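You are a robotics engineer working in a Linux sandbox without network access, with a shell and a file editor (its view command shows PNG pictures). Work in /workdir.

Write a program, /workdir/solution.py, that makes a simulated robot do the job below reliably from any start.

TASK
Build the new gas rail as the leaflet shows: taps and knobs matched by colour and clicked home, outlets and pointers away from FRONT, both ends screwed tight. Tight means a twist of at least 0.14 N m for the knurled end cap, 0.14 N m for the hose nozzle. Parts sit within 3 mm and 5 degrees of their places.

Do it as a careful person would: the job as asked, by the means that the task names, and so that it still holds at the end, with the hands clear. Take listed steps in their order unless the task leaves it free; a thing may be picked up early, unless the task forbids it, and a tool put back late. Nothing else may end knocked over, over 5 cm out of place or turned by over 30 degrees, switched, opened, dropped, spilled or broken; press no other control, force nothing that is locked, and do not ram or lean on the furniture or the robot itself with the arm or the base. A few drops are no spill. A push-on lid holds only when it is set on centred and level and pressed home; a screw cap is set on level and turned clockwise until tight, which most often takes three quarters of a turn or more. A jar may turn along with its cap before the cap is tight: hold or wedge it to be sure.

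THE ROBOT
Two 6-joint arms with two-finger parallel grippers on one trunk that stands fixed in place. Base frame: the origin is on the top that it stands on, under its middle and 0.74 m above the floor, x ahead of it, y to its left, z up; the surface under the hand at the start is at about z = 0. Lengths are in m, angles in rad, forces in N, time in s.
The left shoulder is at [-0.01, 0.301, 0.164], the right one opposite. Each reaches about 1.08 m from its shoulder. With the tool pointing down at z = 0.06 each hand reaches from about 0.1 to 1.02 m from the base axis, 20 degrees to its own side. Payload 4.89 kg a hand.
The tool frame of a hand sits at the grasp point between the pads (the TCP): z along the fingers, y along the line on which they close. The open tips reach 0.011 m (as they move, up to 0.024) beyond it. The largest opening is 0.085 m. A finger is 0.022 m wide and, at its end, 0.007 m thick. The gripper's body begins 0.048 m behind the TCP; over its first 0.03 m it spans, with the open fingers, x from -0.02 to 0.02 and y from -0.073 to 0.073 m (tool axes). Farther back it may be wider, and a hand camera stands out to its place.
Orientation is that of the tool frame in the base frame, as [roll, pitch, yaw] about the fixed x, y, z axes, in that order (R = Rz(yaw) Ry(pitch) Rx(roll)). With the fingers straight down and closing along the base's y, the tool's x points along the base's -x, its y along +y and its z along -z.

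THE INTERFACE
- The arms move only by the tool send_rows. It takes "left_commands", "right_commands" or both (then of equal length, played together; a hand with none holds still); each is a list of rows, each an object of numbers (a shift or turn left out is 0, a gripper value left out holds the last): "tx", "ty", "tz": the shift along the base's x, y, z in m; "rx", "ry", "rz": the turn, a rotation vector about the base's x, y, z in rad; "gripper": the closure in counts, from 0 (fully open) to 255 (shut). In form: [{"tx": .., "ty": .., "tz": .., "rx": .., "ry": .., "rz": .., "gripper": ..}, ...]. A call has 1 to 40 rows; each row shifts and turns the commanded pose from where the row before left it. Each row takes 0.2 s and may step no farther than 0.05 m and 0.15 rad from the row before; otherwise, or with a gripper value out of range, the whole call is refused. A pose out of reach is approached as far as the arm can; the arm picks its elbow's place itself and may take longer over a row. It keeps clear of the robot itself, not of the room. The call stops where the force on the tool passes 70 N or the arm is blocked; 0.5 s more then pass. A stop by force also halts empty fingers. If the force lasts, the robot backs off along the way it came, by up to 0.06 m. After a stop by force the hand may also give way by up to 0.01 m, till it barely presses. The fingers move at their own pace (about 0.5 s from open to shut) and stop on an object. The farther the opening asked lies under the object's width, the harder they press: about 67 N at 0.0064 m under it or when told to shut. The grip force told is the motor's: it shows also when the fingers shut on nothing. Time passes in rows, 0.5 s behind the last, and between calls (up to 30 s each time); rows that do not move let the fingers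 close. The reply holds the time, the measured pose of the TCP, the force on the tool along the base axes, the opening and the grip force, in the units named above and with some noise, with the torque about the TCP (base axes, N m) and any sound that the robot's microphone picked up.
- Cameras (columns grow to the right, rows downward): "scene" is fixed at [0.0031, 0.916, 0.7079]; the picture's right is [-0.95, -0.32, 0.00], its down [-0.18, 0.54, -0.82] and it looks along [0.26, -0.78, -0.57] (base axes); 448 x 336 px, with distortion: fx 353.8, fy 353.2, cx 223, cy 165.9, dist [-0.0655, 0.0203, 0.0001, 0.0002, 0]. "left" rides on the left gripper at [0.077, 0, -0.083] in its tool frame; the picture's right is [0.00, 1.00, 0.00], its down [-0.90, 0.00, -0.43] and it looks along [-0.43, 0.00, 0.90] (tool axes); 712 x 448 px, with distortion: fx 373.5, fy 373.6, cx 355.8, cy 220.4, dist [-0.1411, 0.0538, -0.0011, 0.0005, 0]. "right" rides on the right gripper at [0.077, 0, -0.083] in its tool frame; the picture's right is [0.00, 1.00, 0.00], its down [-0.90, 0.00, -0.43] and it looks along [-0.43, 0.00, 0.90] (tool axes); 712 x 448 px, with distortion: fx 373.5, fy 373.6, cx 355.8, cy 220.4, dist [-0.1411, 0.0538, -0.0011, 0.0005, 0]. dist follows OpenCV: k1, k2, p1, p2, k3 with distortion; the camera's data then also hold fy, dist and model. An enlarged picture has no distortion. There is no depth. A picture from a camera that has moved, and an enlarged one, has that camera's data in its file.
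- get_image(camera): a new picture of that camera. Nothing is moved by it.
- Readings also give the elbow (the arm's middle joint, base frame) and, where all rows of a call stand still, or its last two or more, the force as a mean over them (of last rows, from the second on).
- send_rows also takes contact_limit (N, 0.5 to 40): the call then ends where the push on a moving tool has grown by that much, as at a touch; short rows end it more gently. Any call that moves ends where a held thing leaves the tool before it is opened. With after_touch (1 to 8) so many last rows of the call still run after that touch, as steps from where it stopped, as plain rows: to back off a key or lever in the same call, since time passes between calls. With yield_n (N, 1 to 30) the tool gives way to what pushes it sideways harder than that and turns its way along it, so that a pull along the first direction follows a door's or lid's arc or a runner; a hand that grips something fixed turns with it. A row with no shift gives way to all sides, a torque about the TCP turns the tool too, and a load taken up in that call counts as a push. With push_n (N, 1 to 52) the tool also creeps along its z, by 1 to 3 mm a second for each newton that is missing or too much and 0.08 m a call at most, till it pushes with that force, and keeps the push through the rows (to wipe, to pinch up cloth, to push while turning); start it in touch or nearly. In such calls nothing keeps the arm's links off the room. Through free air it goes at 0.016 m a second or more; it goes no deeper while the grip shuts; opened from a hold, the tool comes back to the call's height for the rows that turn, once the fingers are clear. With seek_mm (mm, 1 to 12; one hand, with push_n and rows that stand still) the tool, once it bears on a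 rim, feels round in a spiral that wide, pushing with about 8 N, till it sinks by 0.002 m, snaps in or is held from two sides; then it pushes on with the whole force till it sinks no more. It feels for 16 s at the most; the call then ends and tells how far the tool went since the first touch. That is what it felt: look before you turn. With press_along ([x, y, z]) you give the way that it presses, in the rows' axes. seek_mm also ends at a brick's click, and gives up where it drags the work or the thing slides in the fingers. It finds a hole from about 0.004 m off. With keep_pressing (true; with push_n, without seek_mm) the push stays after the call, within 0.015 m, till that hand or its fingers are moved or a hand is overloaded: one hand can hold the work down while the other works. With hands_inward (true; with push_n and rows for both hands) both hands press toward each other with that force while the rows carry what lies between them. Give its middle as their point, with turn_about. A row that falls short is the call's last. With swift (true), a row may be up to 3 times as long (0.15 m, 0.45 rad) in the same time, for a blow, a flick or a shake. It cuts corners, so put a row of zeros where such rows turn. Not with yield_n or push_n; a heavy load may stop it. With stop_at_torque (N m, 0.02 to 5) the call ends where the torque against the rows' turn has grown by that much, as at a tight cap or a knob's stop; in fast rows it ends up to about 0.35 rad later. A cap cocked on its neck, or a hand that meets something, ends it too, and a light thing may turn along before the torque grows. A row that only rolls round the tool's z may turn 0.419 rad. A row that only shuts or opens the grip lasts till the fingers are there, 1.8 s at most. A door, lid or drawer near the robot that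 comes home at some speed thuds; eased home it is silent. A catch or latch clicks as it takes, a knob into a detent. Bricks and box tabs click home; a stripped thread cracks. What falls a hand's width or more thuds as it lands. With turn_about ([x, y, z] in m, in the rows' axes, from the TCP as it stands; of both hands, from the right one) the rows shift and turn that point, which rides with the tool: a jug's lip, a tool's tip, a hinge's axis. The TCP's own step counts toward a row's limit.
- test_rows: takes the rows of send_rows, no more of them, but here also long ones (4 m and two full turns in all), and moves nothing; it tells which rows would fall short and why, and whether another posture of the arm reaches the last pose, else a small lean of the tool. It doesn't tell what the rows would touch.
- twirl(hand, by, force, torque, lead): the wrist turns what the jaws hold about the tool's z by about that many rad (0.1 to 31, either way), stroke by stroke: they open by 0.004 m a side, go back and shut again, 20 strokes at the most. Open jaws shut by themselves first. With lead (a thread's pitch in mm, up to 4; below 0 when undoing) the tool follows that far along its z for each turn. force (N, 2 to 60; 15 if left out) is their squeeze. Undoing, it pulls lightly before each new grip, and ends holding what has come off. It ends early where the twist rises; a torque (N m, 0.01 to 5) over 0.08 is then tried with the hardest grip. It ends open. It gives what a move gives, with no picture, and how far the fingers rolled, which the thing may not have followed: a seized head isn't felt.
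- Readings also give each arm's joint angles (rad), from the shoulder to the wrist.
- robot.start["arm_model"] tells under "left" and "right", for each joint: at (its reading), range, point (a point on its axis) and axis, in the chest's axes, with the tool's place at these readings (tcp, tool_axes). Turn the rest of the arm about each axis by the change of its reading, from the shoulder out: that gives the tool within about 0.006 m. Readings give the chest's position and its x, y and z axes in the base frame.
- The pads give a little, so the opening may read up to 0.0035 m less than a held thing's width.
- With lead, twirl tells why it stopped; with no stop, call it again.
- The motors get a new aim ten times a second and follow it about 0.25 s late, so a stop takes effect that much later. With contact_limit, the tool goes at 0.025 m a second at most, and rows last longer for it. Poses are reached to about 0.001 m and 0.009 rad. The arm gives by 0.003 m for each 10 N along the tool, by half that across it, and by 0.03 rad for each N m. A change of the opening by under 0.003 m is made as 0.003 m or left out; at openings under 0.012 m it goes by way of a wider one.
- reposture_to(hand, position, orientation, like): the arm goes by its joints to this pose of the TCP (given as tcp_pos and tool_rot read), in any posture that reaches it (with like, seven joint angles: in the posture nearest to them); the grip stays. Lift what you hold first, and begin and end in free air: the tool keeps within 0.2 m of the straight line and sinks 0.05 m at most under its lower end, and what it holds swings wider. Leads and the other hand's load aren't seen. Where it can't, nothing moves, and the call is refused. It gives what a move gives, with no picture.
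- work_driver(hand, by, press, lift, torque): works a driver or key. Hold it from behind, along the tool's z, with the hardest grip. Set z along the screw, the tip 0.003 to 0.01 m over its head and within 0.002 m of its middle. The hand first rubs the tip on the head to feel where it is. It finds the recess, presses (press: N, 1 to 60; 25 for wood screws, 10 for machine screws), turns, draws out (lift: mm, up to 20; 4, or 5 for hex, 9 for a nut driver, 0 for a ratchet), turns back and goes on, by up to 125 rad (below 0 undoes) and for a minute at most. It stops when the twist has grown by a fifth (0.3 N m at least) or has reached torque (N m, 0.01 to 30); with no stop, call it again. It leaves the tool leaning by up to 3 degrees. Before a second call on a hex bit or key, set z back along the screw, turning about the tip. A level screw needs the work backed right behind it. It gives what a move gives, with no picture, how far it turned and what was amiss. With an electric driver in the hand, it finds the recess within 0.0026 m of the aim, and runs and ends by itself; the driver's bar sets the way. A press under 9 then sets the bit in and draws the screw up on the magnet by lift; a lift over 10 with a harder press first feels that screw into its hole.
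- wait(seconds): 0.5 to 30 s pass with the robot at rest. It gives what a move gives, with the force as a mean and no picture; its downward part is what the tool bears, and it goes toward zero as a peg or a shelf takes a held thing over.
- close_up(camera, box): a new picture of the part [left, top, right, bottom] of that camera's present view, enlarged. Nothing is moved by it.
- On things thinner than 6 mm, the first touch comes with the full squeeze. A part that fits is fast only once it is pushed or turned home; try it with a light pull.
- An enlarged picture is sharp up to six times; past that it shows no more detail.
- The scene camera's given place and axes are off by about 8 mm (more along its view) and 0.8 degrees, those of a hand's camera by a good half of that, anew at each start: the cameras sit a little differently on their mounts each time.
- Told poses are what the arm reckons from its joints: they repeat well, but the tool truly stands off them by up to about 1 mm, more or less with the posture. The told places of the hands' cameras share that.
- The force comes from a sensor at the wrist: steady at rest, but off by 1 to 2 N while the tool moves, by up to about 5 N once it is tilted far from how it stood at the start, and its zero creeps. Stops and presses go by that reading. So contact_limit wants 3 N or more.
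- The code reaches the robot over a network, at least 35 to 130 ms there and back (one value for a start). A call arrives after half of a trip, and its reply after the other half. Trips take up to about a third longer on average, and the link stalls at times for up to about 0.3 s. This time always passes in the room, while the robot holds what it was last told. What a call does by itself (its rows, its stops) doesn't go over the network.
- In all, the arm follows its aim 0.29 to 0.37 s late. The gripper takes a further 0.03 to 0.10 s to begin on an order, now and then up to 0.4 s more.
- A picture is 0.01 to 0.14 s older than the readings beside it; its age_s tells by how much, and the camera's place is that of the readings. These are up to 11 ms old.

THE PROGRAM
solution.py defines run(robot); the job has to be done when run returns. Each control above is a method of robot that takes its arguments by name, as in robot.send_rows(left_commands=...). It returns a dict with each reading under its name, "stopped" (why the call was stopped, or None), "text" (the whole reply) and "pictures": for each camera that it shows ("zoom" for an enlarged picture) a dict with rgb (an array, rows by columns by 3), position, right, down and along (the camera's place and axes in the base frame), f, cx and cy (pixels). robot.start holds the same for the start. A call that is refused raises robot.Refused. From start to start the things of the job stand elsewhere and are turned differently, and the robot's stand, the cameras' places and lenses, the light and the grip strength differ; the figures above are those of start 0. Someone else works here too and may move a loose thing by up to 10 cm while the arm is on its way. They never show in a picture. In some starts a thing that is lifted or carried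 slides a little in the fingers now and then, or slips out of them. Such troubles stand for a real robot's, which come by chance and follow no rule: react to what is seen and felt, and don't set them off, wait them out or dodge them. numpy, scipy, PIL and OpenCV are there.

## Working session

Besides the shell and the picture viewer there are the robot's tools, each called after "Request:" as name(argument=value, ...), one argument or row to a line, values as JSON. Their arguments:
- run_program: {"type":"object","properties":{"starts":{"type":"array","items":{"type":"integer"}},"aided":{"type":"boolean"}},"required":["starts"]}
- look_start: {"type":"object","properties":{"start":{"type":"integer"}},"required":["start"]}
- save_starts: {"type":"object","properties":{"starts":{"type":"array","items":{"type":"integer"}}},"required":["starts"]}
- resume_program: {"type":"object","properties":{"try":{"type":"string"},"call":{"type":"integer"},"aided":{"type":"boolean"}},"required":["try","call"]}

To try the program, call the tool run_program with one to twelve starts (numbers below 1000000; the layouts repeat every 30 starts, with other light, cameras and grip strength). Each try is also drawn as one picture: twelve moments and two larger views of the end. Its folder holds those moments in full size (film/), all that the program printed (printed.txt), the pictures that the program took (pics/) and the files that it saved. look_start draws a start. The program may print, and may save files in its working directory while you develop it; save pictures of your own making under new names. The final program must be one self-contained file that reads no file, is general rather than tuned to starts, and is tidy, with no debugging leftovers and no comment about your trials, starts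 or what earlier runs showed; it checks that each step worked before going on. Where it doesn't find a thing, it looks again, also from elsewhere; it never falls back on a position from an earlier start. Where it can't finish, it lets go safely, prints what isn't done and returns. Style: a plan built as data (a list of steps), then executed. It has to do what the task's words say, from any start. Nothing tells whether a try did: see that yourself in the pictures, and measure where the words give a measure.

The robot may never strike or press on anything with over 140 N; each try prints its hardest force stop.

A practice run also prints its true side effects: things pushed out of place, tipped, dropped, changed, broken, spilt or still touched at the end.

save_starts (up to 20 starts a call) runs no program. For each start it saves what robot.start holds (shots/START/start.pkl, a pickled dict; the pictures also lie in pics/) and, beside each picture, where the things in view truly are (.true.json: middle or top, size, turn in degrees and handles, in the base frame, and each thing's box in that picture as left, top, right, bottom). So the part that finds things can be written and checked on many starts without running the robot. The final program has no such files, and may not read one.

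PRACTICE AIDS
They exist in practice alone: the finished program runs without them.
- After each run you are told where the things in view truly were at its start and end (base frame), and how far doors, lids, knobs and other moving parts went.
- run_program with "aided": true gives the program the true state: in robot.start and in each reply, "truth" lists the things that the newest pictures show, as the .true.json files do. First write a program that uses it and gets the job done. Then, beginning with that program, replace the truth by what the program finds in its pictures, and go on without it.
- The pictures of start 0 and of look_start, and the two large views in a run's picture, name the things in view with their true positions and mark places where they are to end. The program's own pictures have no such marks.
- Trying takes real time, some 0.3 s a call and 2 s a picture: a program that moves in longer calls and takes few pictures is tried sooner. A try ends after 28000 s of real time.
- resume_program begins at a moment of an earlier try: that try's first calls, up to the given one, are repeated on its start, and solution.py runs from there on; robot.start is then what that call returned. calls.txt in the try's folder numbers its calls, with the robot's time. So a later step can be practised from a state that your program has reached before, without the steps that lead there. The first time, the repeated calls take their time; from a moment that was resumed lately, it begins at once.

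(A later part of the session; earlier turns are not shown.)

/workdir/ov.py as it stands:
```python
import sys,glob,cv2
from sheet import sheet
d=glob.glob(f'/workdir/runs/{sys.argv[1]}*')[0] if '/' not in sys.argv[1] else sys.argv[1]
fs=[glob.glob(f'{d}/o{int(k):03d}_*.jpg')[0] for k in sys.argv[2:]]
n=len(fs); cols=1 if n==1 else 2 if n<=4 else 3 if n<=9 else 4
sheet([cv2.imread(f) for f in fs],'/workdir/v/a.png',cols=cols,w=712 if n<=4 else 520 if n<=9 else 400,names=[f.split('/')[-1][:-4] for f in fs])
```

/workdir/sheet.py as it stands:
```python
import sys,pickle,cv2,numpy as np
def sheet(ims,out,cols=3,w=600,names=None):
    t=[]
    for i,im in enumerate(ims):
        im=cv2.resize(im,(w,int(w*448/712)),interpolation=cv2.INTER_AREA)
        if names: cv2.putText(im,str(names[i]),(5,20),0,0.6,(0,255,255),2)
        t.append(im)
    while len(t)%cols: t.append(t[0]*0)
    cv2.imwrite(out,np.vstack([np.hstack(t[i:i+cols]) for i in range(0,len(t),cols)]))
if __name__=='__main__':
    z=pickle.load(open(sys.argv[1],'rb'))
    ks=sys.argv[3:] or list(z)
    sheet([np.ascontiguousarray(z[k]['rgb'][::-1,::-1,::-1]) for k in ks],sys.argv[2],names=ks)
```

View /workdir/start0/pics/000_scene.png

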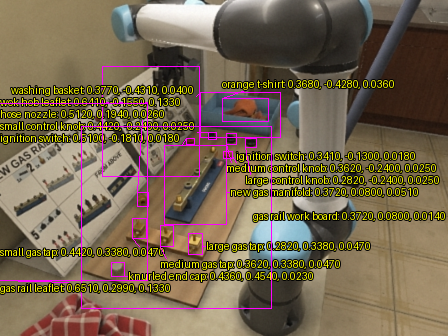

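View /workdir/start0/pics/000_left.png

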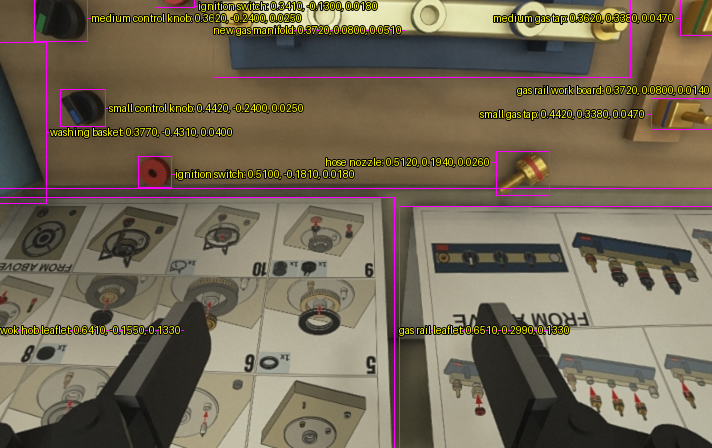

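```bash
cd /workdir && ls runs/015_start2/pics | wc -l; ls runs/015_start2/pics | head -20; cat runs/015_start2/pics/$(ls runs/015_start2/pics | grep json | sed -n 8p) | head -50; grep -v ' \. [lr] ' runs/015_start2/log.txt | head -90 | cut -c1-260
```

```text
1190
000_left.json
000_left.png
000_right.json
000_right.png
000_scene.json
000_scene.png
006_right.json
006_right.png
010_right.json
010_right.png
013_right.json
013_right.png
017_right.json
017_right.png
021_right.json
021_right.png
022_zoom.json
022_zoom.png
023_zoom.json
023_zoom.png
{"position": [0.3698, -0.1389, 0.4194], "right": [0.0011, 1.0, 0.0004], "down": [1.0, -0.0011, -0.0019], "along": [-0.0019, 0.0004, -1.0], "f": 373.5, "cx": 355.8, "cy": 220.4, "fy": 373.6, "dist": [-0.1411, 0.0538, -0.0011, 0.0005, 0], "model": "radial", "age_s": 0.037}   0.0 #0  == set_up right
   6.6 #2   RAIL 0.24 [323.1  82.3  -0.1] [-0.4  0.3 -0.1] -179.15 o001_rail.jpg
   6.6 #2   RAIL 0.46 [323.   82.4  -0.1] [-0.5  0.4 -0.1] 0.86 o002_rail.jpg
  19.2 #5   CAL 4 [321.   80.2  -0.1] tilt0 z>50 x>0 0.20 [-4.  -1.  -0.7] [0.1 0.1 0.5] [0.01, -0.05, 4.7]
  19.2 #5  == survey right
  19.2 #5   == scan (0.05, -0.22)
  25.1 #6    ID ignition switch 0.60  [414.   83.   24.5] tilt36 z>-132 x>47 [0.6] o003_id.jpg TRUE ignition switch [416.  86.  18.] y-107.0 t0
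  25.1 #6    ID blue knob 0.72  [ 395.5 -254.6   30.9] tilt180 z>-60 x>-3 [0.31, 0.72, 0.39, 0.23] o004_id.jpg TRUE small control knob [ 396. -259.   25.] y-164.0 t0
  25.1 #6    ID ignition switch 0.75  [ 158.2 -123.7   26.6] tilt91 z>-175 x>-174 [0.75] o005_id.jpg TRUE ignition switch [ 153. -123.   14.] y95.0 t90
  25.1 #6    ID ignition switch 0.61  [ 247.6 -122.2   22. ] tilt18 z>-104 x>75 [0.61] o006_id.jpg TRUE ignition switch [ 247. -123.   18.] y86.0 t0
  25.1 #6    ID green knob 0.67  [ 298.1 -255.3   31. ] tilt180 z>122 x>-33 [0.0, 0.28, 0.0, 0.0, 0.0, 0.28, 0.67, 0.42] o007_id.jpg TRUE medium control knob [ 295. -259.   25.] y135.0 t0
  25.1 #6    ID white knob 0.73  [ 232.1 -240.1   20. ] tilt0 z>44 x>10 [0.26, 0.19, 0.32, 0.73] o008_id.jpg TRUE large control knob [ 232. -240.   25.] y-80.0 t0
  25.1 #6    ID end cap 0.45  [421.  257.3  23.1] tilt0 z>-46 x>1 [0.45] o009_id.jpg TRUE knurled end cap [424. 257.  23.] y-84.0 t0
  25.1 #6    ID end cap 0.21 REJ [ 182.  -346.5   11. ] tilt0 z>140 x>1 [0.21, 0.0, 0.0, 0.0] o010_id.jpg TRUE large control knob [ 232. -240.   25.] y-80.0 t0
  25.1 #6    ID end cap 0.18 REJ [490.8  17.2  12.8] tilt89 z>-137 x>45 [0.18] o011_id.jpg TRUE ignition switch [416.  86.  18.] y-107.0 t0
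  25.1 #6   == scan (-0.08, -0.2)
  92.8 #7    ID end cap 0.17 REJ [ 196.4 -341.9   23. ] tilt0 z>170 x>-0 [0.17, 0.09, 0.09, 0.09] o012_id.jpg TRUE large control knob [ 232. -240.   25.] y-80.0 t0
  92.8 #7    ID end cap 0.26  [15.6 54.8 11. ] tilt180 z>75 x>-62 [0.26, 0.12, 0.13, 0.12] o013_id.jpg TRUE ignition switch [ 153. -123.   14.] y95.0 t90
  92.8 #7    ID end cap 0.80  [ 421.7 -279.7   24.8] tilt91 z>72 x>72 [0.8] o014_id.jpg TRUE small control knob [ 396. -259.   25.] y-164.0 t0
  92.8 #7  == set_up left
 122.5 #9   RAIL 0.24 [318.3  75.8  -0.8] [-0.9  0.3 -0.8] -179.70 o015_rail.jpg
 122.5 #9   RAIL 0.45 [318.3  75.8  -0.9] [-0.9  0.3 -0.9] 0.30 o016_rail.jpg
 134.1 #12   CAL 4 [321.4  79.4  -0.9] tilt0 z>13 x>-0 0.13 [-0.5 -0.3 -0.6] [-0.4  0.4  0.6] [-0.01, -0.06, 4.63]
 134.1 #12  == survey left
 134.1 #12   == scan (0.05, 0.27)
 140.3 #13    ID hose nozzle 0.53  [254.3 431.3  25.7] tilt89 z>-37 x>151 [0.53, 0.0, 0.0, 0.22] o017_id.jpg TRUE hose nozzle [266. 424.  26.] y-33.0 t90
 140.3 #13    ID white tap 0.58  [231.9 330.3  40.2] tilt0 z>-134 x>90 [0.0, 0.0, 0.1, 0.58] o018_id.jpg TRUE large gas tap [232. 338.  47.] y0.0 t0
 140.3 #13    ID white tap 0.67  [312.  329.5  39.8] tilt0 z>180 x>91 [0.18, 0.47, 0.55, 0.67] o019_id.jpg TRUE medium gas tap [312. 338.  47.] y0.0 t0
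 140.3 #13    ID blue tap 0.71  [391.4 329.1  40.2] tilt0 z>169 x>90 [0.29, 0.71, 0.7, 0.56] o020_id.jpg TRUE small gas tap [392. 338.  47.] y0.0 t0
 140.3 #13    ID blue tap 0.18 REJ [391.4 343.7  39.8] tilt0 z>117 x>-90 [0.17, 0.18, 0.17, 0.17] o021_id.jpg TRUE small gas tap [392. 338.  47.] y0.0 t0
 140.3 #13    ID end cap 0.11 REJ [364.1 293.1  24.8] tilt96 z>90 x>90 [0.11] o022_id.jpg TRUE small gas tap [392. 338.  47.] y0.0 t0
 140.3 #13    ID end cap 0.17 REJ [256.5 558.6  11. ] tilt178 z>142 x>-62 [0.17] o023_id.jpg TRUE checked tea towel [355. 620.  21.] yNone tNone
 140.3 #13    ID end cap 0.12 REJ [352.2 365.2  24.8] tilt91 z>-90 x>-88 [0.12] o024_id.jpg TRUE small gas tap [392. 338.  47.] y0.0 t0
 140.3 #13    ID end cap 0.15 REJ [505.1  47.4  11. ] tilt180 z>-96 x>-62 [0.15] o025_id.jpg TRUE ignition switch [416.  86.  18.] y-107.0 t0
 140.3 #13    ID ignition switch 0.16 REJ [375.4 552.7  14.7] tilt90 z>-147 x>-145 [0.16] o026_id.jpg TRUE checked tea towel [355. 620.  21.] yNone tNone
 140.3 #13   == scan (0.06, 0)
 254.9 #14    ID end cap 0.33  [ 195.2 -327.5   24.8] tilt90 z>75 x>-61 [0.33, 0.17, 0.23, 0.15] o027_id.jpg TRUE large control knob [ 232. -240.   25.] y-80.0 t0
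 254.9 #14    ID white tap 0.14 REJ [393.8 308.2  40. ] tilt0 z>115 x>90 [0.0, 0.13, 0.0, 0.14] o028_id.jpg TRUE small gas tap [392. 338.  47.] y0.0 t0
 254.9 #14    ID end cap 0.34  [ 460.  -329.2   24.8] tilt90 z>104 x>-82 [0.34, 0.18, 0.21, 0.18] o029_id.jpg TRUE small control knob [ 396. -259.   25.] y-164.0 t0
 254.9 #14    ID white tap 0.09 REJ [326.7 316.2  41. ] tilt90 z>1 x>91 [0.0, 0.09, 0.0, 0.0, 0.09] o030_id.jpg TRUE medium gas tap [312. 338.  47.] y0.0 t0
 254.9 #14    ID end cap 0.21 REJ [507.1  33.7  24.8] tilt93 z>84 x>85 [0.21] o031_id.jpg TRUE ignition switch [416.  86.  18.] y-107.0 t0
 254.9 #14    ID end cap 0.07 REJ [236.9 310.3  40.8] tilt89 z>-166 x>15 [0.0, 0.07, 0.0, 0.0, 0.0] o032_id.jpg TRUE large gas tap [232. 338.  47.] y0.0 t0
 254.9 #14  == put_on hose nozzle
 254.9 #14   GRIP hose nozzle left cost 2.5 lean 30 slant 59 open 43 tool [263.8 424.1  38.4] hold [-4. -0. 17.] [0.86, -0.0, -0.51] goal [321.1 -60.6  73.2]
 381.0 #15   ID hose nozzle 0.38  [254.2 431.   25.8] tilt89 z>-33 x>148 [0.38] o033_id.jpg TRUE hose nozzle [266. 424.  26.] y-33.0 t90
 381.0 #15   GRIP hose nozzle left cost 2.3 lean 30 slant 59 open 43 tool [264.2 424.5  38.5] hold [-4. -0. 17.] [0.85, 0.0, -0.52] goal [321.1 -60.6  73.2]
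 388.2 #18   == insert hose nozzle
 396.8 #20    RAIL 0.15 [319.8  79.   -0.8] [-1.5 -0.4  0.1] 0.60 o034_rail.jpg
 400.2 #21    RAIL 0.38 [321.8  79.6  -0.7] [-0.9  0.6 -0.7] -0.15 o035_rail.jpg
 400.2 #21    RAIL 0.20 [321.1  79.3  -1.1] [-1.6  0.3 -1.1] -179.99 o036_rail.jpg
 400.2 #21  !! Setback: the rail was not where it had been
 400.2 #21  == recover
 400.2 #21   == set_down 
 411.5 #25   == scan (np.float64(-0.007738766180910836), np.float64(0.3))
 418.8 #27    ID hose nozzle 0.59  [249.4 426.8  25.4] tilt88 z>-35 x>148 [0.59, 0.21, 0.25, 0.26] o037_id.jpg TRUE hose nozzle [261. 419.  26.] y-127.0 t88
 418.8 #27    ID end cap 0.20 REJ [ 77.9 359.9  11. ] tilt0 z>-75 x>-1 [0.2, 0.08, 0.07, 0.1] o038_id.jpg TRUE large gas tap [232. 338.  47.] y0.0 t0
 418.8 #27    ID end cap 0.20 REJ [ 88.4 474.7  11. ] tilt0 z>108 x>0 [0.2, 0.11, 0.11, 0.11] o039_id.jpg TRUE hose nozzle [261. 419.  26.] y-127.0 t88
 418.8 #27    ID white tap 0.19 REJ [222.3 340.8  40.9] tilt90 z>167 x>-103 [0.11, 0.13, 0.14, 0.19] o040_id.jpg TRUE large gas tap [232. 338.  47.] y0.0 t0
 418.8 #27    ID end cap 0.12 REJ [334.3 325.9  24.8] tilt91 z>180 x>180 [0.12] o041_id.jpg TRUE medium gas tap [312. 338.  47.] y0.0 t0
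 418.8 #27  == put_on hose nozzle
 418.8 #27   GRIP hose nozzle left cost 2.4 lean 30 slant 58 open 43 tool [259.2 419.9  38.1] hold [-4. -0. 17.] [0.85, -0.0, -0.53] goal [321.5 -60.4  73.4]
 491.6 #28   ID hose nozzle 0.63  [249.3 425.8  26.4] tilt88 z>-33 x>142 [0.63] o042_id.jpg TRUE hose nozzle [261. 419.  26.] y-127.0 t88
 491.6 #28   GRIP hose nozzle left cost 2.3 lean 30 slant 58 open 43 tool [259.3 419.3  39.1] hold [-4. -0. 17.] [0.85, -0.0, -0.53] goal [321.5 -60.4  73.4]
 499.6 #31   == insert hose nozzle
 508.4 #33    RAIL 0.15 [323.3  79.   -0.7] [ 1.6 -0.6 -0. ] -0.67 o043_rail.jpg
 511.5 #34    RAIL 0.19 [321.4  79.2  -0.8] [-0.7  0.4 -0.8] 179.78 o044_rail.jpg
 511.5 #34    RAIL 0.39 [321.4  79.3  -0.8] [-0.7  0.4 -0.8] -0.22 o045_rail.jpg
 511.5 #34  !! Setback: the rail was not where it had been
 511.5 #34  == recover
 511.5 #34   == set_down 
 522.9 #38   == scan (np.float64(-0.012714158001180073), np.float64(0.3))
 530.3 #40    ID hose nozzle 0.60  [248.3 427.3  25.4] tilt86 z>-34 x>146 [0.6, 0.23, 0.2, 0.27] o046_id.jpg TRUE hose nozzle [260. 420.  26.] y-132.0 t86
 530.3 #40    ID end cap 0.20 REJ [ 99.4 369.8  11. ] tilt177 z>100 x>-62 [0.2, 0.08, 0.07, 0.09] o047_id.jpg TRUE large gas tap [232. 338.  47.] y0.0 t0
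 530.3 #40    ID end cap 0.18 REJ [ 89.6 475.2  11. ] tilt0 z>-167 x>0 [0.18, 0.13, 0.11, 0.11] o048_id.jpg TRUE hose nozzle [260. 420.  26.] y-132.0 t86
 530.3 #40    ID blue tap 0.18 REJ [391.1 343.6  40. ] tilt0 z>109 x>-89 [0.17, 0.18, 0.18, 0.17] o049_id.jpg TRUE small gas tap [392. 338.  47.] y0.0 t0
 530.3 #40    ID end cap 0.12 REJ [335.1 326.   24.8] tilt92 z>-178 x>-178 [0.12] o050_id.jpg TRUE medium gas tap [312. 338.  47.] y0.0 t0
 530.3 #40    ID end cap 0.17 REJ [256.3 557.3  11. ] tilt179 z>168 x>-62 [0.17] o051_id.jpg TRUE checked tea towel [355. 620.  21.] yNone tNone
 530.3 #40  == put_on hose nozzle
 530.3 #40   GRIP hose nozzle left cost 2.3 lean 30 slant 56 open 43 tool [258.8 420.1  39.4] hold [-4.  -0.  18.5] [0.83, -0.0, -0.56] goal [320.9 -60.7  73.3]
 605.0 #41   ID hose nozzle 0.65  [248.7 425.8  26.4] tilt86 z>-33 x>145 [0.65] o052_id.jpg TRUE hose nozzle [260. 420.  26.] y-132.0 t86
 605.0 #41   GRIP hose nozzle left cost 2.2 lean 30 slant 56 open 43 tool [259.4 418.9  40.4] hold [-4.  -0.  18.5] [0.83, 0.0, -0.56] goal [320.9 -60.7  73.3]
 612.1 #44   == insert hose nozzle
 620.6 #46    RAIL 0.18 [322.2  79.   -0.8] [ 0.8 -0.3 -0. ] -0.29 o053_rail.jpg
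 624.1 #47    RAIL 0.39 [321.3  79.7  -0.7] [-0.9  0.9 -0.7] -0.20 o054_rail.jpg
 624.1 #47    RAIL 0.20 [320.6  79.2  -1. ] [-1.6  0.4 -1. ] 179.79 o055_rail.jpg
 624.1 #47  !! Setback: the rail was not where it had been
 624.1 #47  == recover
 624.1 #47   == set_down 
 635.2 #51   == scan (np.float64(-0.01280829717478442), np.float64(0.3))
 642.5 #53    ID hose nozzle 0.62  [245.8 426.9  25.4] tilt86 z>-34 x>148 [0.62, 0.22, 0.22, 0.26] o056_id.jpg TRUE hose nozzle [258. 420.  26.] y-132.0 t86
```

```bash
cd /workdir && python ov.py 015 3 4 5 6 7 9 17 19 20 && cp v/a.png v/b.png && python - <<'E'
import cv2
from sheet import sheet
fs=['006_right','021_right','010_right','013_right']
sheet([cv2.imread(f'runs/015_start2/pics/{f}.png') for f in fs],'v/a.png',cols=2,w=712,names=fs)
E
```

```text
(no output)
```

View /workdir/v/a.png

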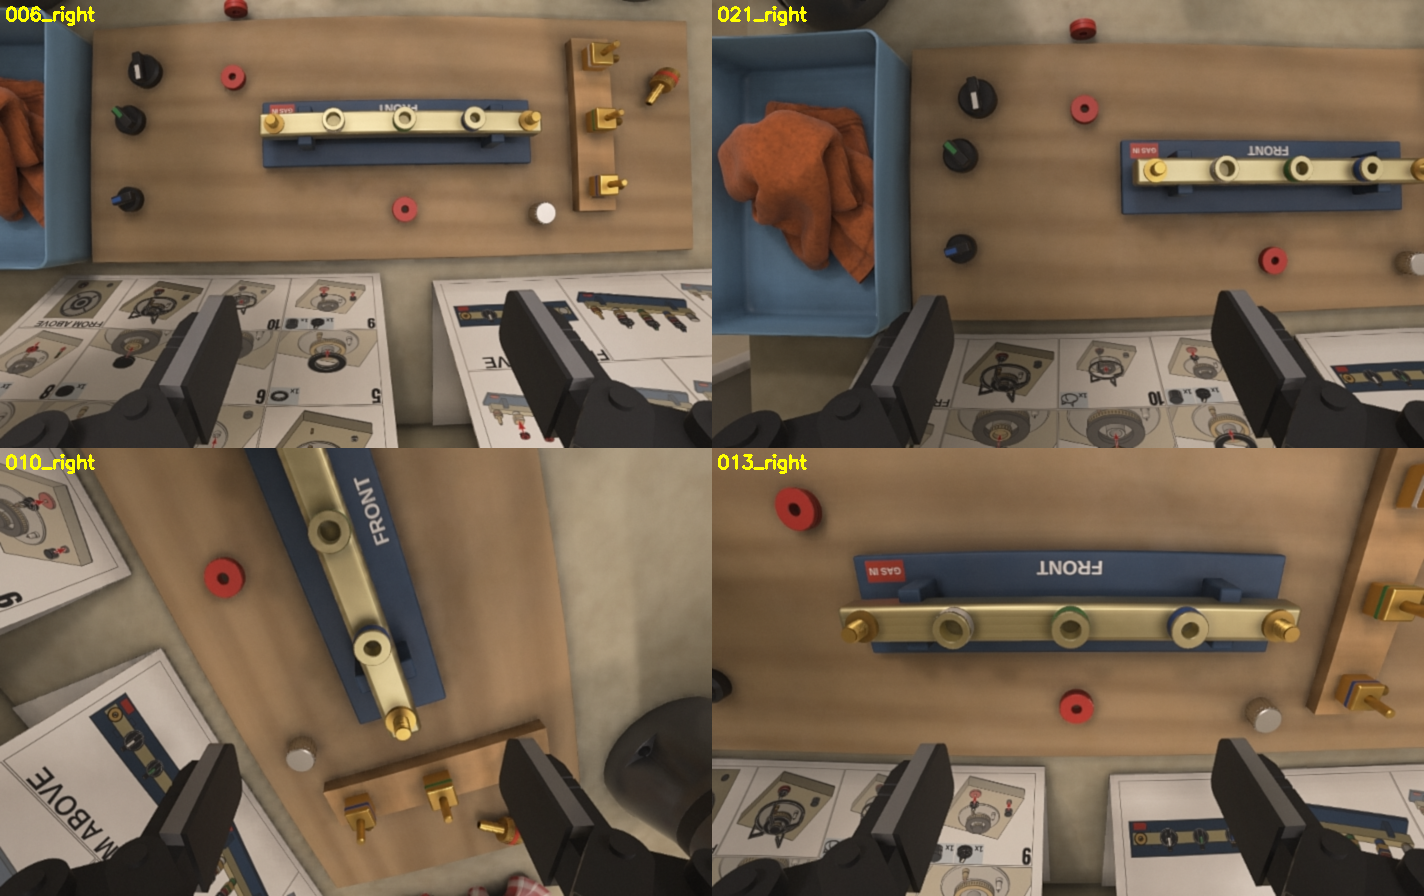

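View /workdir/v/b.png

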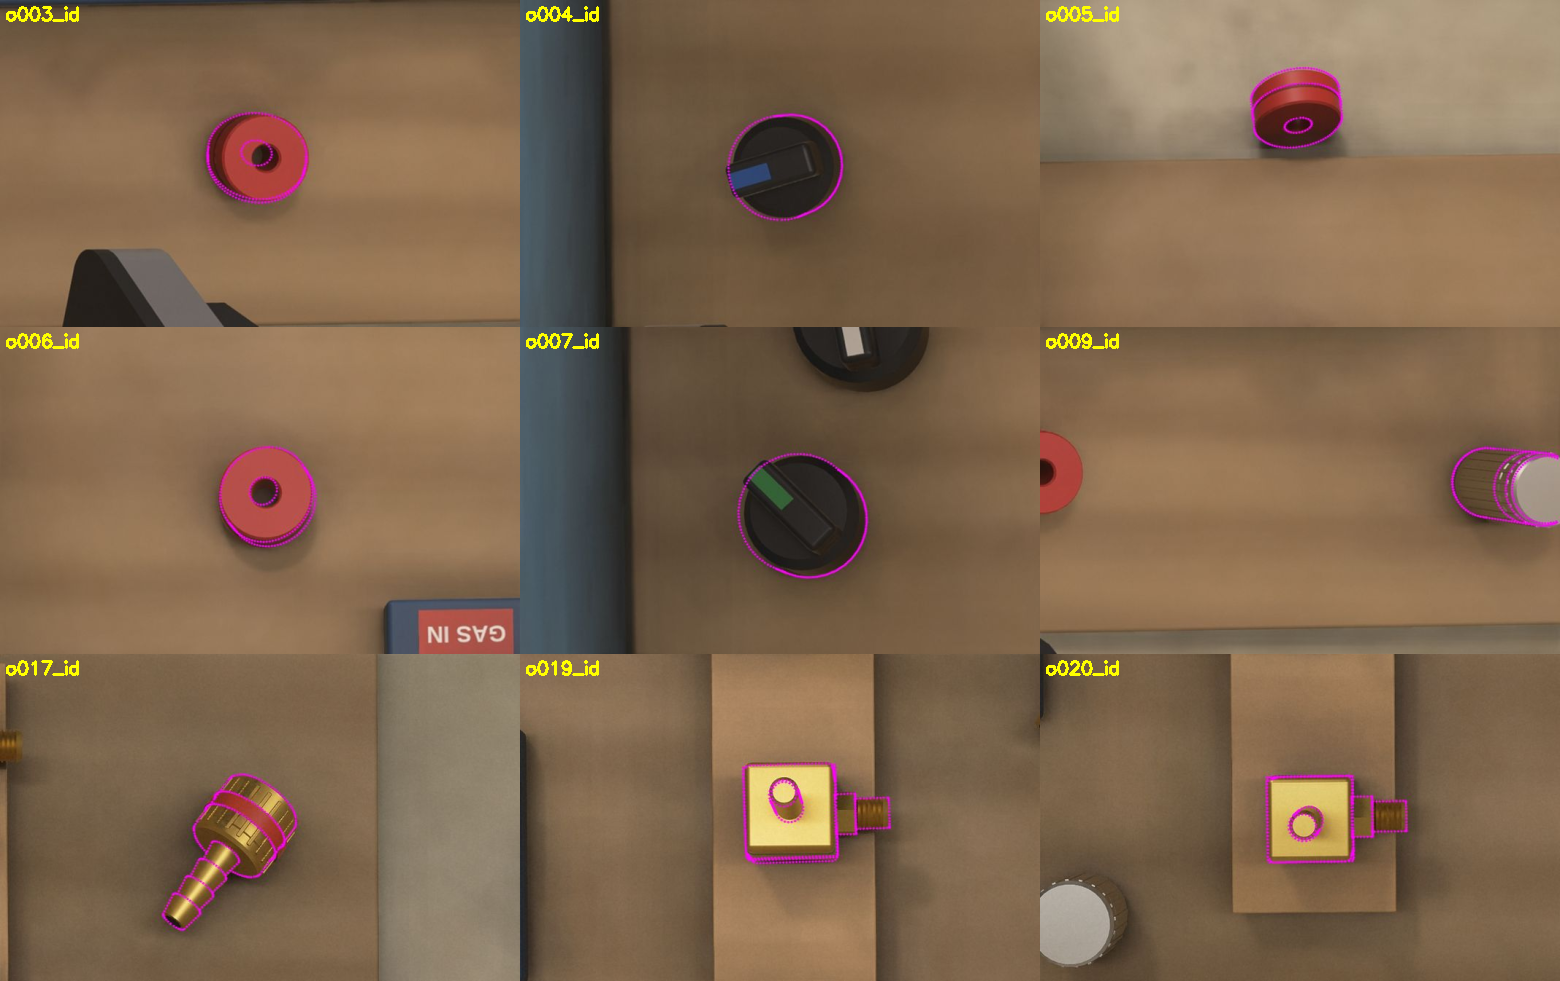

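```bash
cd /workdir && grep -v ' \. [lr] ' runs/015_start2/log.txt | grep -E 'FIT|RAIL|!!|== (insert|screw|click|inspect)' | cut -c1-170 | sed -n 14,110p
```

```text
 511.5 #34  !! Setback: the rail was not where it had been
 612.1 #44   == insert hose nozzle
 620.6 #46    RAIL 0.18 [322.2  79.   -0.8] [ 0.8 -0.3 -0. ] -0.29 o053_rail.jpg
 624.1 #47    RAIL 0.39 [321.3  79.7  -0.7] [-0.9  0.9 -0.7] -0.20 o054_rail.jpg
 624.1 #47    RAIL 0.20 [320.6  79.2  -1. ] [-1.6  0.4 -1. ] 179.79 o055_rail.jpg
 624.1 #47  !! Setback: the rail was not where it had been
 728.9 #57   == insert hose nozzle
 737.5 #59    RAIL 0.20 [321.9  79.   -0.7] [ 0.7 -0.7 -0. ] -0.13 o063_rail.jpg
 741.1 #60    RAIL 0.20 [321.   79.   -0.9] [-1.4  0.3 -0.9] 179.91 o064_rail.jpg
 741.1 #60    RAIL 0.38 [321.7  79.3  -0.5] [-0.7  0.6 -0.5] -0.19 o065_rail.jpg
 741.1 #60  !! Setback: the rail was not where it had been
 814.4 #70   == insert hose nozzle
 822.9 #72    RAIL 0.24 [321.2  79.3  -0.5] [-0.5 -0.   0. ] 0.08 o071_rail.jpg
 826.6 #73    RAIL 0.19 [320.4  79.   -0.9] [-1.7  0.2 -0.9] -179.92 o072_rail.jpg
 826.6 #73    RAIL 0.36 [321.3  79.3  -0.7] [-0.8  0.5 -0.7] -0.13 o073_rail.jpg
 826.6 #73  !! Setback: the rail was not where it had been
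 928.2 #83   == insert hose nozzle
 936.7 #85    RAIL 0.64 [321.6  79.   -0.7] [ 0.3 -0.2 -0. ] -0.01 
 936.7 #85    FIT check_load 0.81 d [-2.2 -0.   8.9] [-0. 18. -0.] o080_check_load.jpg
 961.0 #90  == screw hose nozzle
 966.2 #93    RAIL 0.53 [321.9  79.4  -1. ] [ 0.3  0.4 -0.3] -0.13 
 966.2 #93    FIT examine 0.56 d [-0.1 -0.2  2.9] [0.3 0.7 0.4] o081_examine.jpg
1012.8 #114  == inspect hose nozzle
1016.6 #117   RAIL 0.77 [321.8  79.4  -1.3] [-0.1 -0.  -0.3] -0.20 
1016.6 #117   FIT examine 0.58 d [-0.2 -0.2 -1.1] [ 0.6 -0.   0.2] o082_examine.jpg
1028.7 #121   == insert end cap
1031.9 #123    RAIL 0.81 [320.8  79.1  -0.9] [-1.  -0.3  0.4] -0.35 
1031.9 #123    FIT check_load 0.68 d [ 0.6 -0.8 -0.2] [-0.1  0.3 -0. ] o084_check_load.jpg
1050.6 #134    RAIL 0.80 [320.7  83.1  -0.8] [-0.1  4.   0.1] -0.23 
1050.6 #134    FIT check_load 0.71 d [-0.  -0.  -0.2] [-0.1 -1.  -0. ] o085_check_load.jpg
1067.7 #145    RAIL 0.79 [320.   86.2  -1. ] [-0.7  3.  -0.2] 0.06 
1067.7 #145    FIT check_load 0.71 d [-0.3 -0.   1.5] [-0.  -1.8 -0. ] o086_check_load.jpg
1093.4 #150  == screw end cap
1097.6 #153    RAIL 0.76 [319.6  91.7  -1.1] [-0.5  5.5 -0.1] 0.30 
1097.6 #153    FIT examine 0.72 d [-0.3 -0.1  5.7] [-0.1  0.1  0.4] o087_examine.jpg
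1143.5 #174  == inspect end cap
1147.3 #177   RAIL 0.75 [319.4  91.5  -1.1] [-0.1 -0.2 -0.1] 0.35 
1147.3 #177   FIT examine 0.69 d [-0.4  0.1  0.4] [-0.1  0.4 -0.4] o088_examine.jpg
1176.3 #181   == insert blue tap
1183.0 #183    RAIL 0.69 [319.9  91.4  -1.1] [ 0.5 -0.   0.1] 0.49 
1183.0 #183    FIT check_load 0.82 d [-0.8 -0.5  5.3] [-0.2  2.2  0. ] o090_check_load.jpg
1191.1 #187  == click blue tap
1199.9 #197  == inspect blue tap
1204.3 #200   RAIL 0.55 [320.1  91.6  -1.1] [ 0.1  0.1 -0.1] 0.51 
1204.3 #200   FIT examine 0.77 d [-0.3  0.2  0.6] [-0.   0.7 -0.5] o091_examine.jpg
1826.8 #214  !! Setback: no green tap is to be seen
2683.3 #229  !! Setback: no green tap is to be seen
3430.2 #244  !! Setback: no green tap is to be seen
4273.1 #259  !! Setback: no green tap is to be seen
5062.7 #274  !! Setback: no green tap is to be seen
5961.3 #289  !! Setback: no green tap is to be seen
6753.2 #304  !! Setback: no green tap is to be seen
6974.9 #306  !! Not done: click in the green tap; click in the white tap; set a switch on the blue tap; set a switch on the green tap; set a switch on the white tap; clic
```

```bash
cd /workdir && python ov.py 015 53 80 81 84 87 90 91 88 82; grep -n -A32 '== insert end cap' runs/015_start2/log.txt | cut -c1-250
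```

```text
268:1028.7 #121   == insert end cap
269-1029.8 #122    . l 2 [ 0.   0.  40.8] 0.00   -> [422.4 255.4  80. ] F [0.5, 0.4, -0.7] Tz -0.01 w 0.0256 61.8 q 0.869  
270-1031.9 #123    . l 7 [-100.   -35.9   55.1] 0.27   -> [322.8 219.5 135. ] F [0.1, -0.6, -1.2] Tz 0.01 w 0.0256 61.5 q 0.75  
271-1031.9 #123    RAIL 0.81 [320.8  79.1  -0.9] [-1.  -0.3  0.4] -0.35 
272-1031.9 #123    FIT check_load 0.68 d [ 0.6 -0.8 -0.2] [-0.1  0.3 -0. ] o084_check_load.jpg
273-1035.7 #124    . l 2 [ -1.    0.6 -11.7] 0.01   -> [321.8 220.2 123.4] F [-0.4, -0.1, -1.5] Tz 0.02 w 0.0256 62.1 q 0.752  
274-1036.8 #125    . l 2 [ 0.  -0.1 -5.1] 0.01   -> [322.  220.1 117.9] F [-0.2, -0.4, -0.3] Tz 0.01 w 0.0256 61.5 q 0.756  
275-1038.0 #126    . l 8 [  0.    0.  -14.6] 0.00  {'contact_limit': 6} -> [322.  220.  117.5] F [-0.3, -0.6, 0.6] Tz 0.02 w 0.0256 62.0 q 0.756  row 3 (left hand): the force on the tool changed by as much as was asked; the commanded pose now li
276-1043.2 #127    . l 3 [0. 0. 0.] 0.00  {'push_n': 8, 'seek_mm': 4, 'press_along': [0, 0, -1]} -> [320.3 219.2 106.9] F [0.5, -1.2, 1.1] Tz 0.02 w 0.0256 61.4 q 0.759  row 3 (left hand): it sank and bears again, or is held from two sides; the comma
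277-1044.1 #128    . l 1 [ 0.1 -0.1  0.1] 0.00   -> [320.3 219.2 106.9] F [-0.1, -1.0, 0.6] Tz 0.02 w 0.0256 61.8 q 0.759  
278-1045.3 #129    . l 2 [ 0.   0.  -3.6] 0.00  {'contact_limit': 6} -> [320.3 219.2 106.9] F [0.0, -0.7, 0.9] Tz 0.03 w 0.0256 61.7 q 0.759  row 2 (left hand): the force on the tool changed by as much as was asked; the commanded pose now li
279-1046.2 #130    . l 1 [ 0.  -0.   0.1] 0.00   -> [320.3 219.2 106.9] F [0.0, -0.6, 0.5] Tz 0.03 w 0.0256 61.8 q 0.759  
280-1047.4 #131    . l 2 [ 0.   0.  -3.6] 0.00  {'contact_limit': 6} -> [320.3 219.2 106.9] F [0.2, -0.9, 0.7] Tz 0.02 w 0.0256 61.6 q 0.759  row 2 (left hand): the force on the tool changed by as much as was asked; the commanded pose now li
281-1048.3 #132    . l 1 [ 0.1 -0.1  0. ] 0.00   -> [320.3 219.2 106.9] F [-0.1, -0.9, 0.5] Tz 0.02 w 0.0256 61.5 q 0.759  
282-1049.5 #133    . l 2 [ 0.   0.  -3.6] 0.00  {'contact_limit': 6} -> [320.3 219.2 106.9] F [0.0, -0.7, 0.7] Tz 0.02 w 0.0256 61.8 q 0.759  row 2 (left hand): the force on the tool changed by as much as was asked; the commanded pose now li
283-1050.6 #134    . l 2 [ 0.   0.  28.4] 0.00   -> [320.3 218.8 135.1] F [-0.5, 0.5, -1.5] Tz 0.0 w 0.026 61.9 q 0.761  
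284-1050.6 #134    RAIL 0.80 [320.7  83.1  -0.8] [-0.1  4.   0.1] -0.23 
285-1050.6 #134    FIT check_load 0.71 d [-0.  -0.  -0.2] [-0.1 -1.  -0. ] o085_check_load.jpg
286-1054.3 #135    . l 2 [  1.2   5.4 -11.9] 0.02   -> [321.9 224.7 123.3] F [-0.6, -0.2, -0.7] Tz 0.01 w 0.026 61.5 q 0.728  
287-1055.4 #136    . l 2 [-0.4 -0.5 -5.1] 0.00   -> [321.1 224.2 118.3] F [0.0, 0.0, -0.8] Tz 0.02 w 0.026 61.5 q 0.731  
288-1056.6 #137    . l 8 [  0.    0.  -15.1] 0.00  {'contact_limit': 6} -> [321.3 224.3 117.7] F [0.6, -0.4, 0.1] Tz 0.01 w 0.026 61.3 q 0.731  row 3 (left hand): the force on the tool changed by as much as was asked; the commanded pose now li
289-1060.2 #138    . l 3 [0. 0. 0.] 0.00  {'push_n': 8, 'seek_mm': 4, 'press_along': [0, 0, -1]} -> [319.9 223.3 107.1] F [0.0, -1.3, 0.4] Tz 0.0 w 0.0256 61.5 q 0.728  row 3 (left hand): it sank and bears again, or is held from two sides; the comman
290-1061.2 #139    . l 1 [ 0.  -0.2  0.1] 0.00   -> [319.9 223.3 107.1] F [0.1, -0.7, 0.1] Tz 0.01 w 0.0256 62.1 q 0.728  
291-1062.4 #140    . l 2 [ 0.   0.  -3.9] 0.00  {'contact_limit': 6} -> [319.9 223.3 107.1] F [0.1, -0.6, 0.3] Tz 0.0 w 0.0256 61.4 q 0.728  row 2 (left hand): the force on the tool changed by as much as was asked; the commanded pose now li
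292-1063.3 #141    . l 1 [ 0.  -0.1  0. ] 0.00   -> [319.9 223.3 107.1] F [0.0, -0.5, 0.1] Tz 0.0 w 0.0256 61.9 q 0.728  
293-1064.5 #142    . l 2 [ 0.   0.  -3.9] 0.00  {'contact_limit': 6} -> [319.9 223.3 107.1] F [0.1, -0.4, 0.6] Tz 0.01 w 0.0256 62.0 q 0.728  row 2 (left hand): the force on the tool changed by as much as was asked; the commanded pose now li
294-1065.4 #143    . l 1 [ 0.  -0.1  0.1] 0.00   -> [319.9 223.3 107.1] F [0.1, -0.7, 0.3] Tz 0.0 w 0.0256 61.4 q 0.728  
295-1066.6 #144    . l 2 [ 0.   0.  -3.9] 0.00  {'contact_limit': 6} -> [319.9 223.3 107.1] F [0.0, -0.7, 0.5] Tz 0.0 w 0.0256 61.8 q 0.728  row 2 (left hand): the force on the tool changed by as much as was asked; the commanded pose now li
296-1067.7 #145    . l 2 [ 0.   0.  28.1] 0.00   -> [319.7 223.  135.1] F [0.2, 0.0, -1.0] Tz 0.0 w 0.026 61.3 q 0.73  
297-1067.7 #145    RAIL 0.79 [320.   86.2  -1. ] [-0.7  3.  -0.2] 0.06 
298-1067.7 #145    FIT check_load 0.71 d [-0.3 -0.   1.5] [-0.  -1.8 -0. ] o086_check_load.jpg
299-1071.2 #146    . l 2 [  0.7   4.4 -10.7] 0.03   -> [320.2 227.7 124.9] F [-0.3, -0.1, -1.2] Tz 0.03 w 0.026 61.2 q 0.705  
300-1072.3 #147    . l 2 [ 0.2 -0.3 -5.5] 0.00   -> [321.2 226.8 119.1] F [-0.5, -0.2, -0.4] Tz 0.03 w 0.026 61.0 q 0.717  
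```

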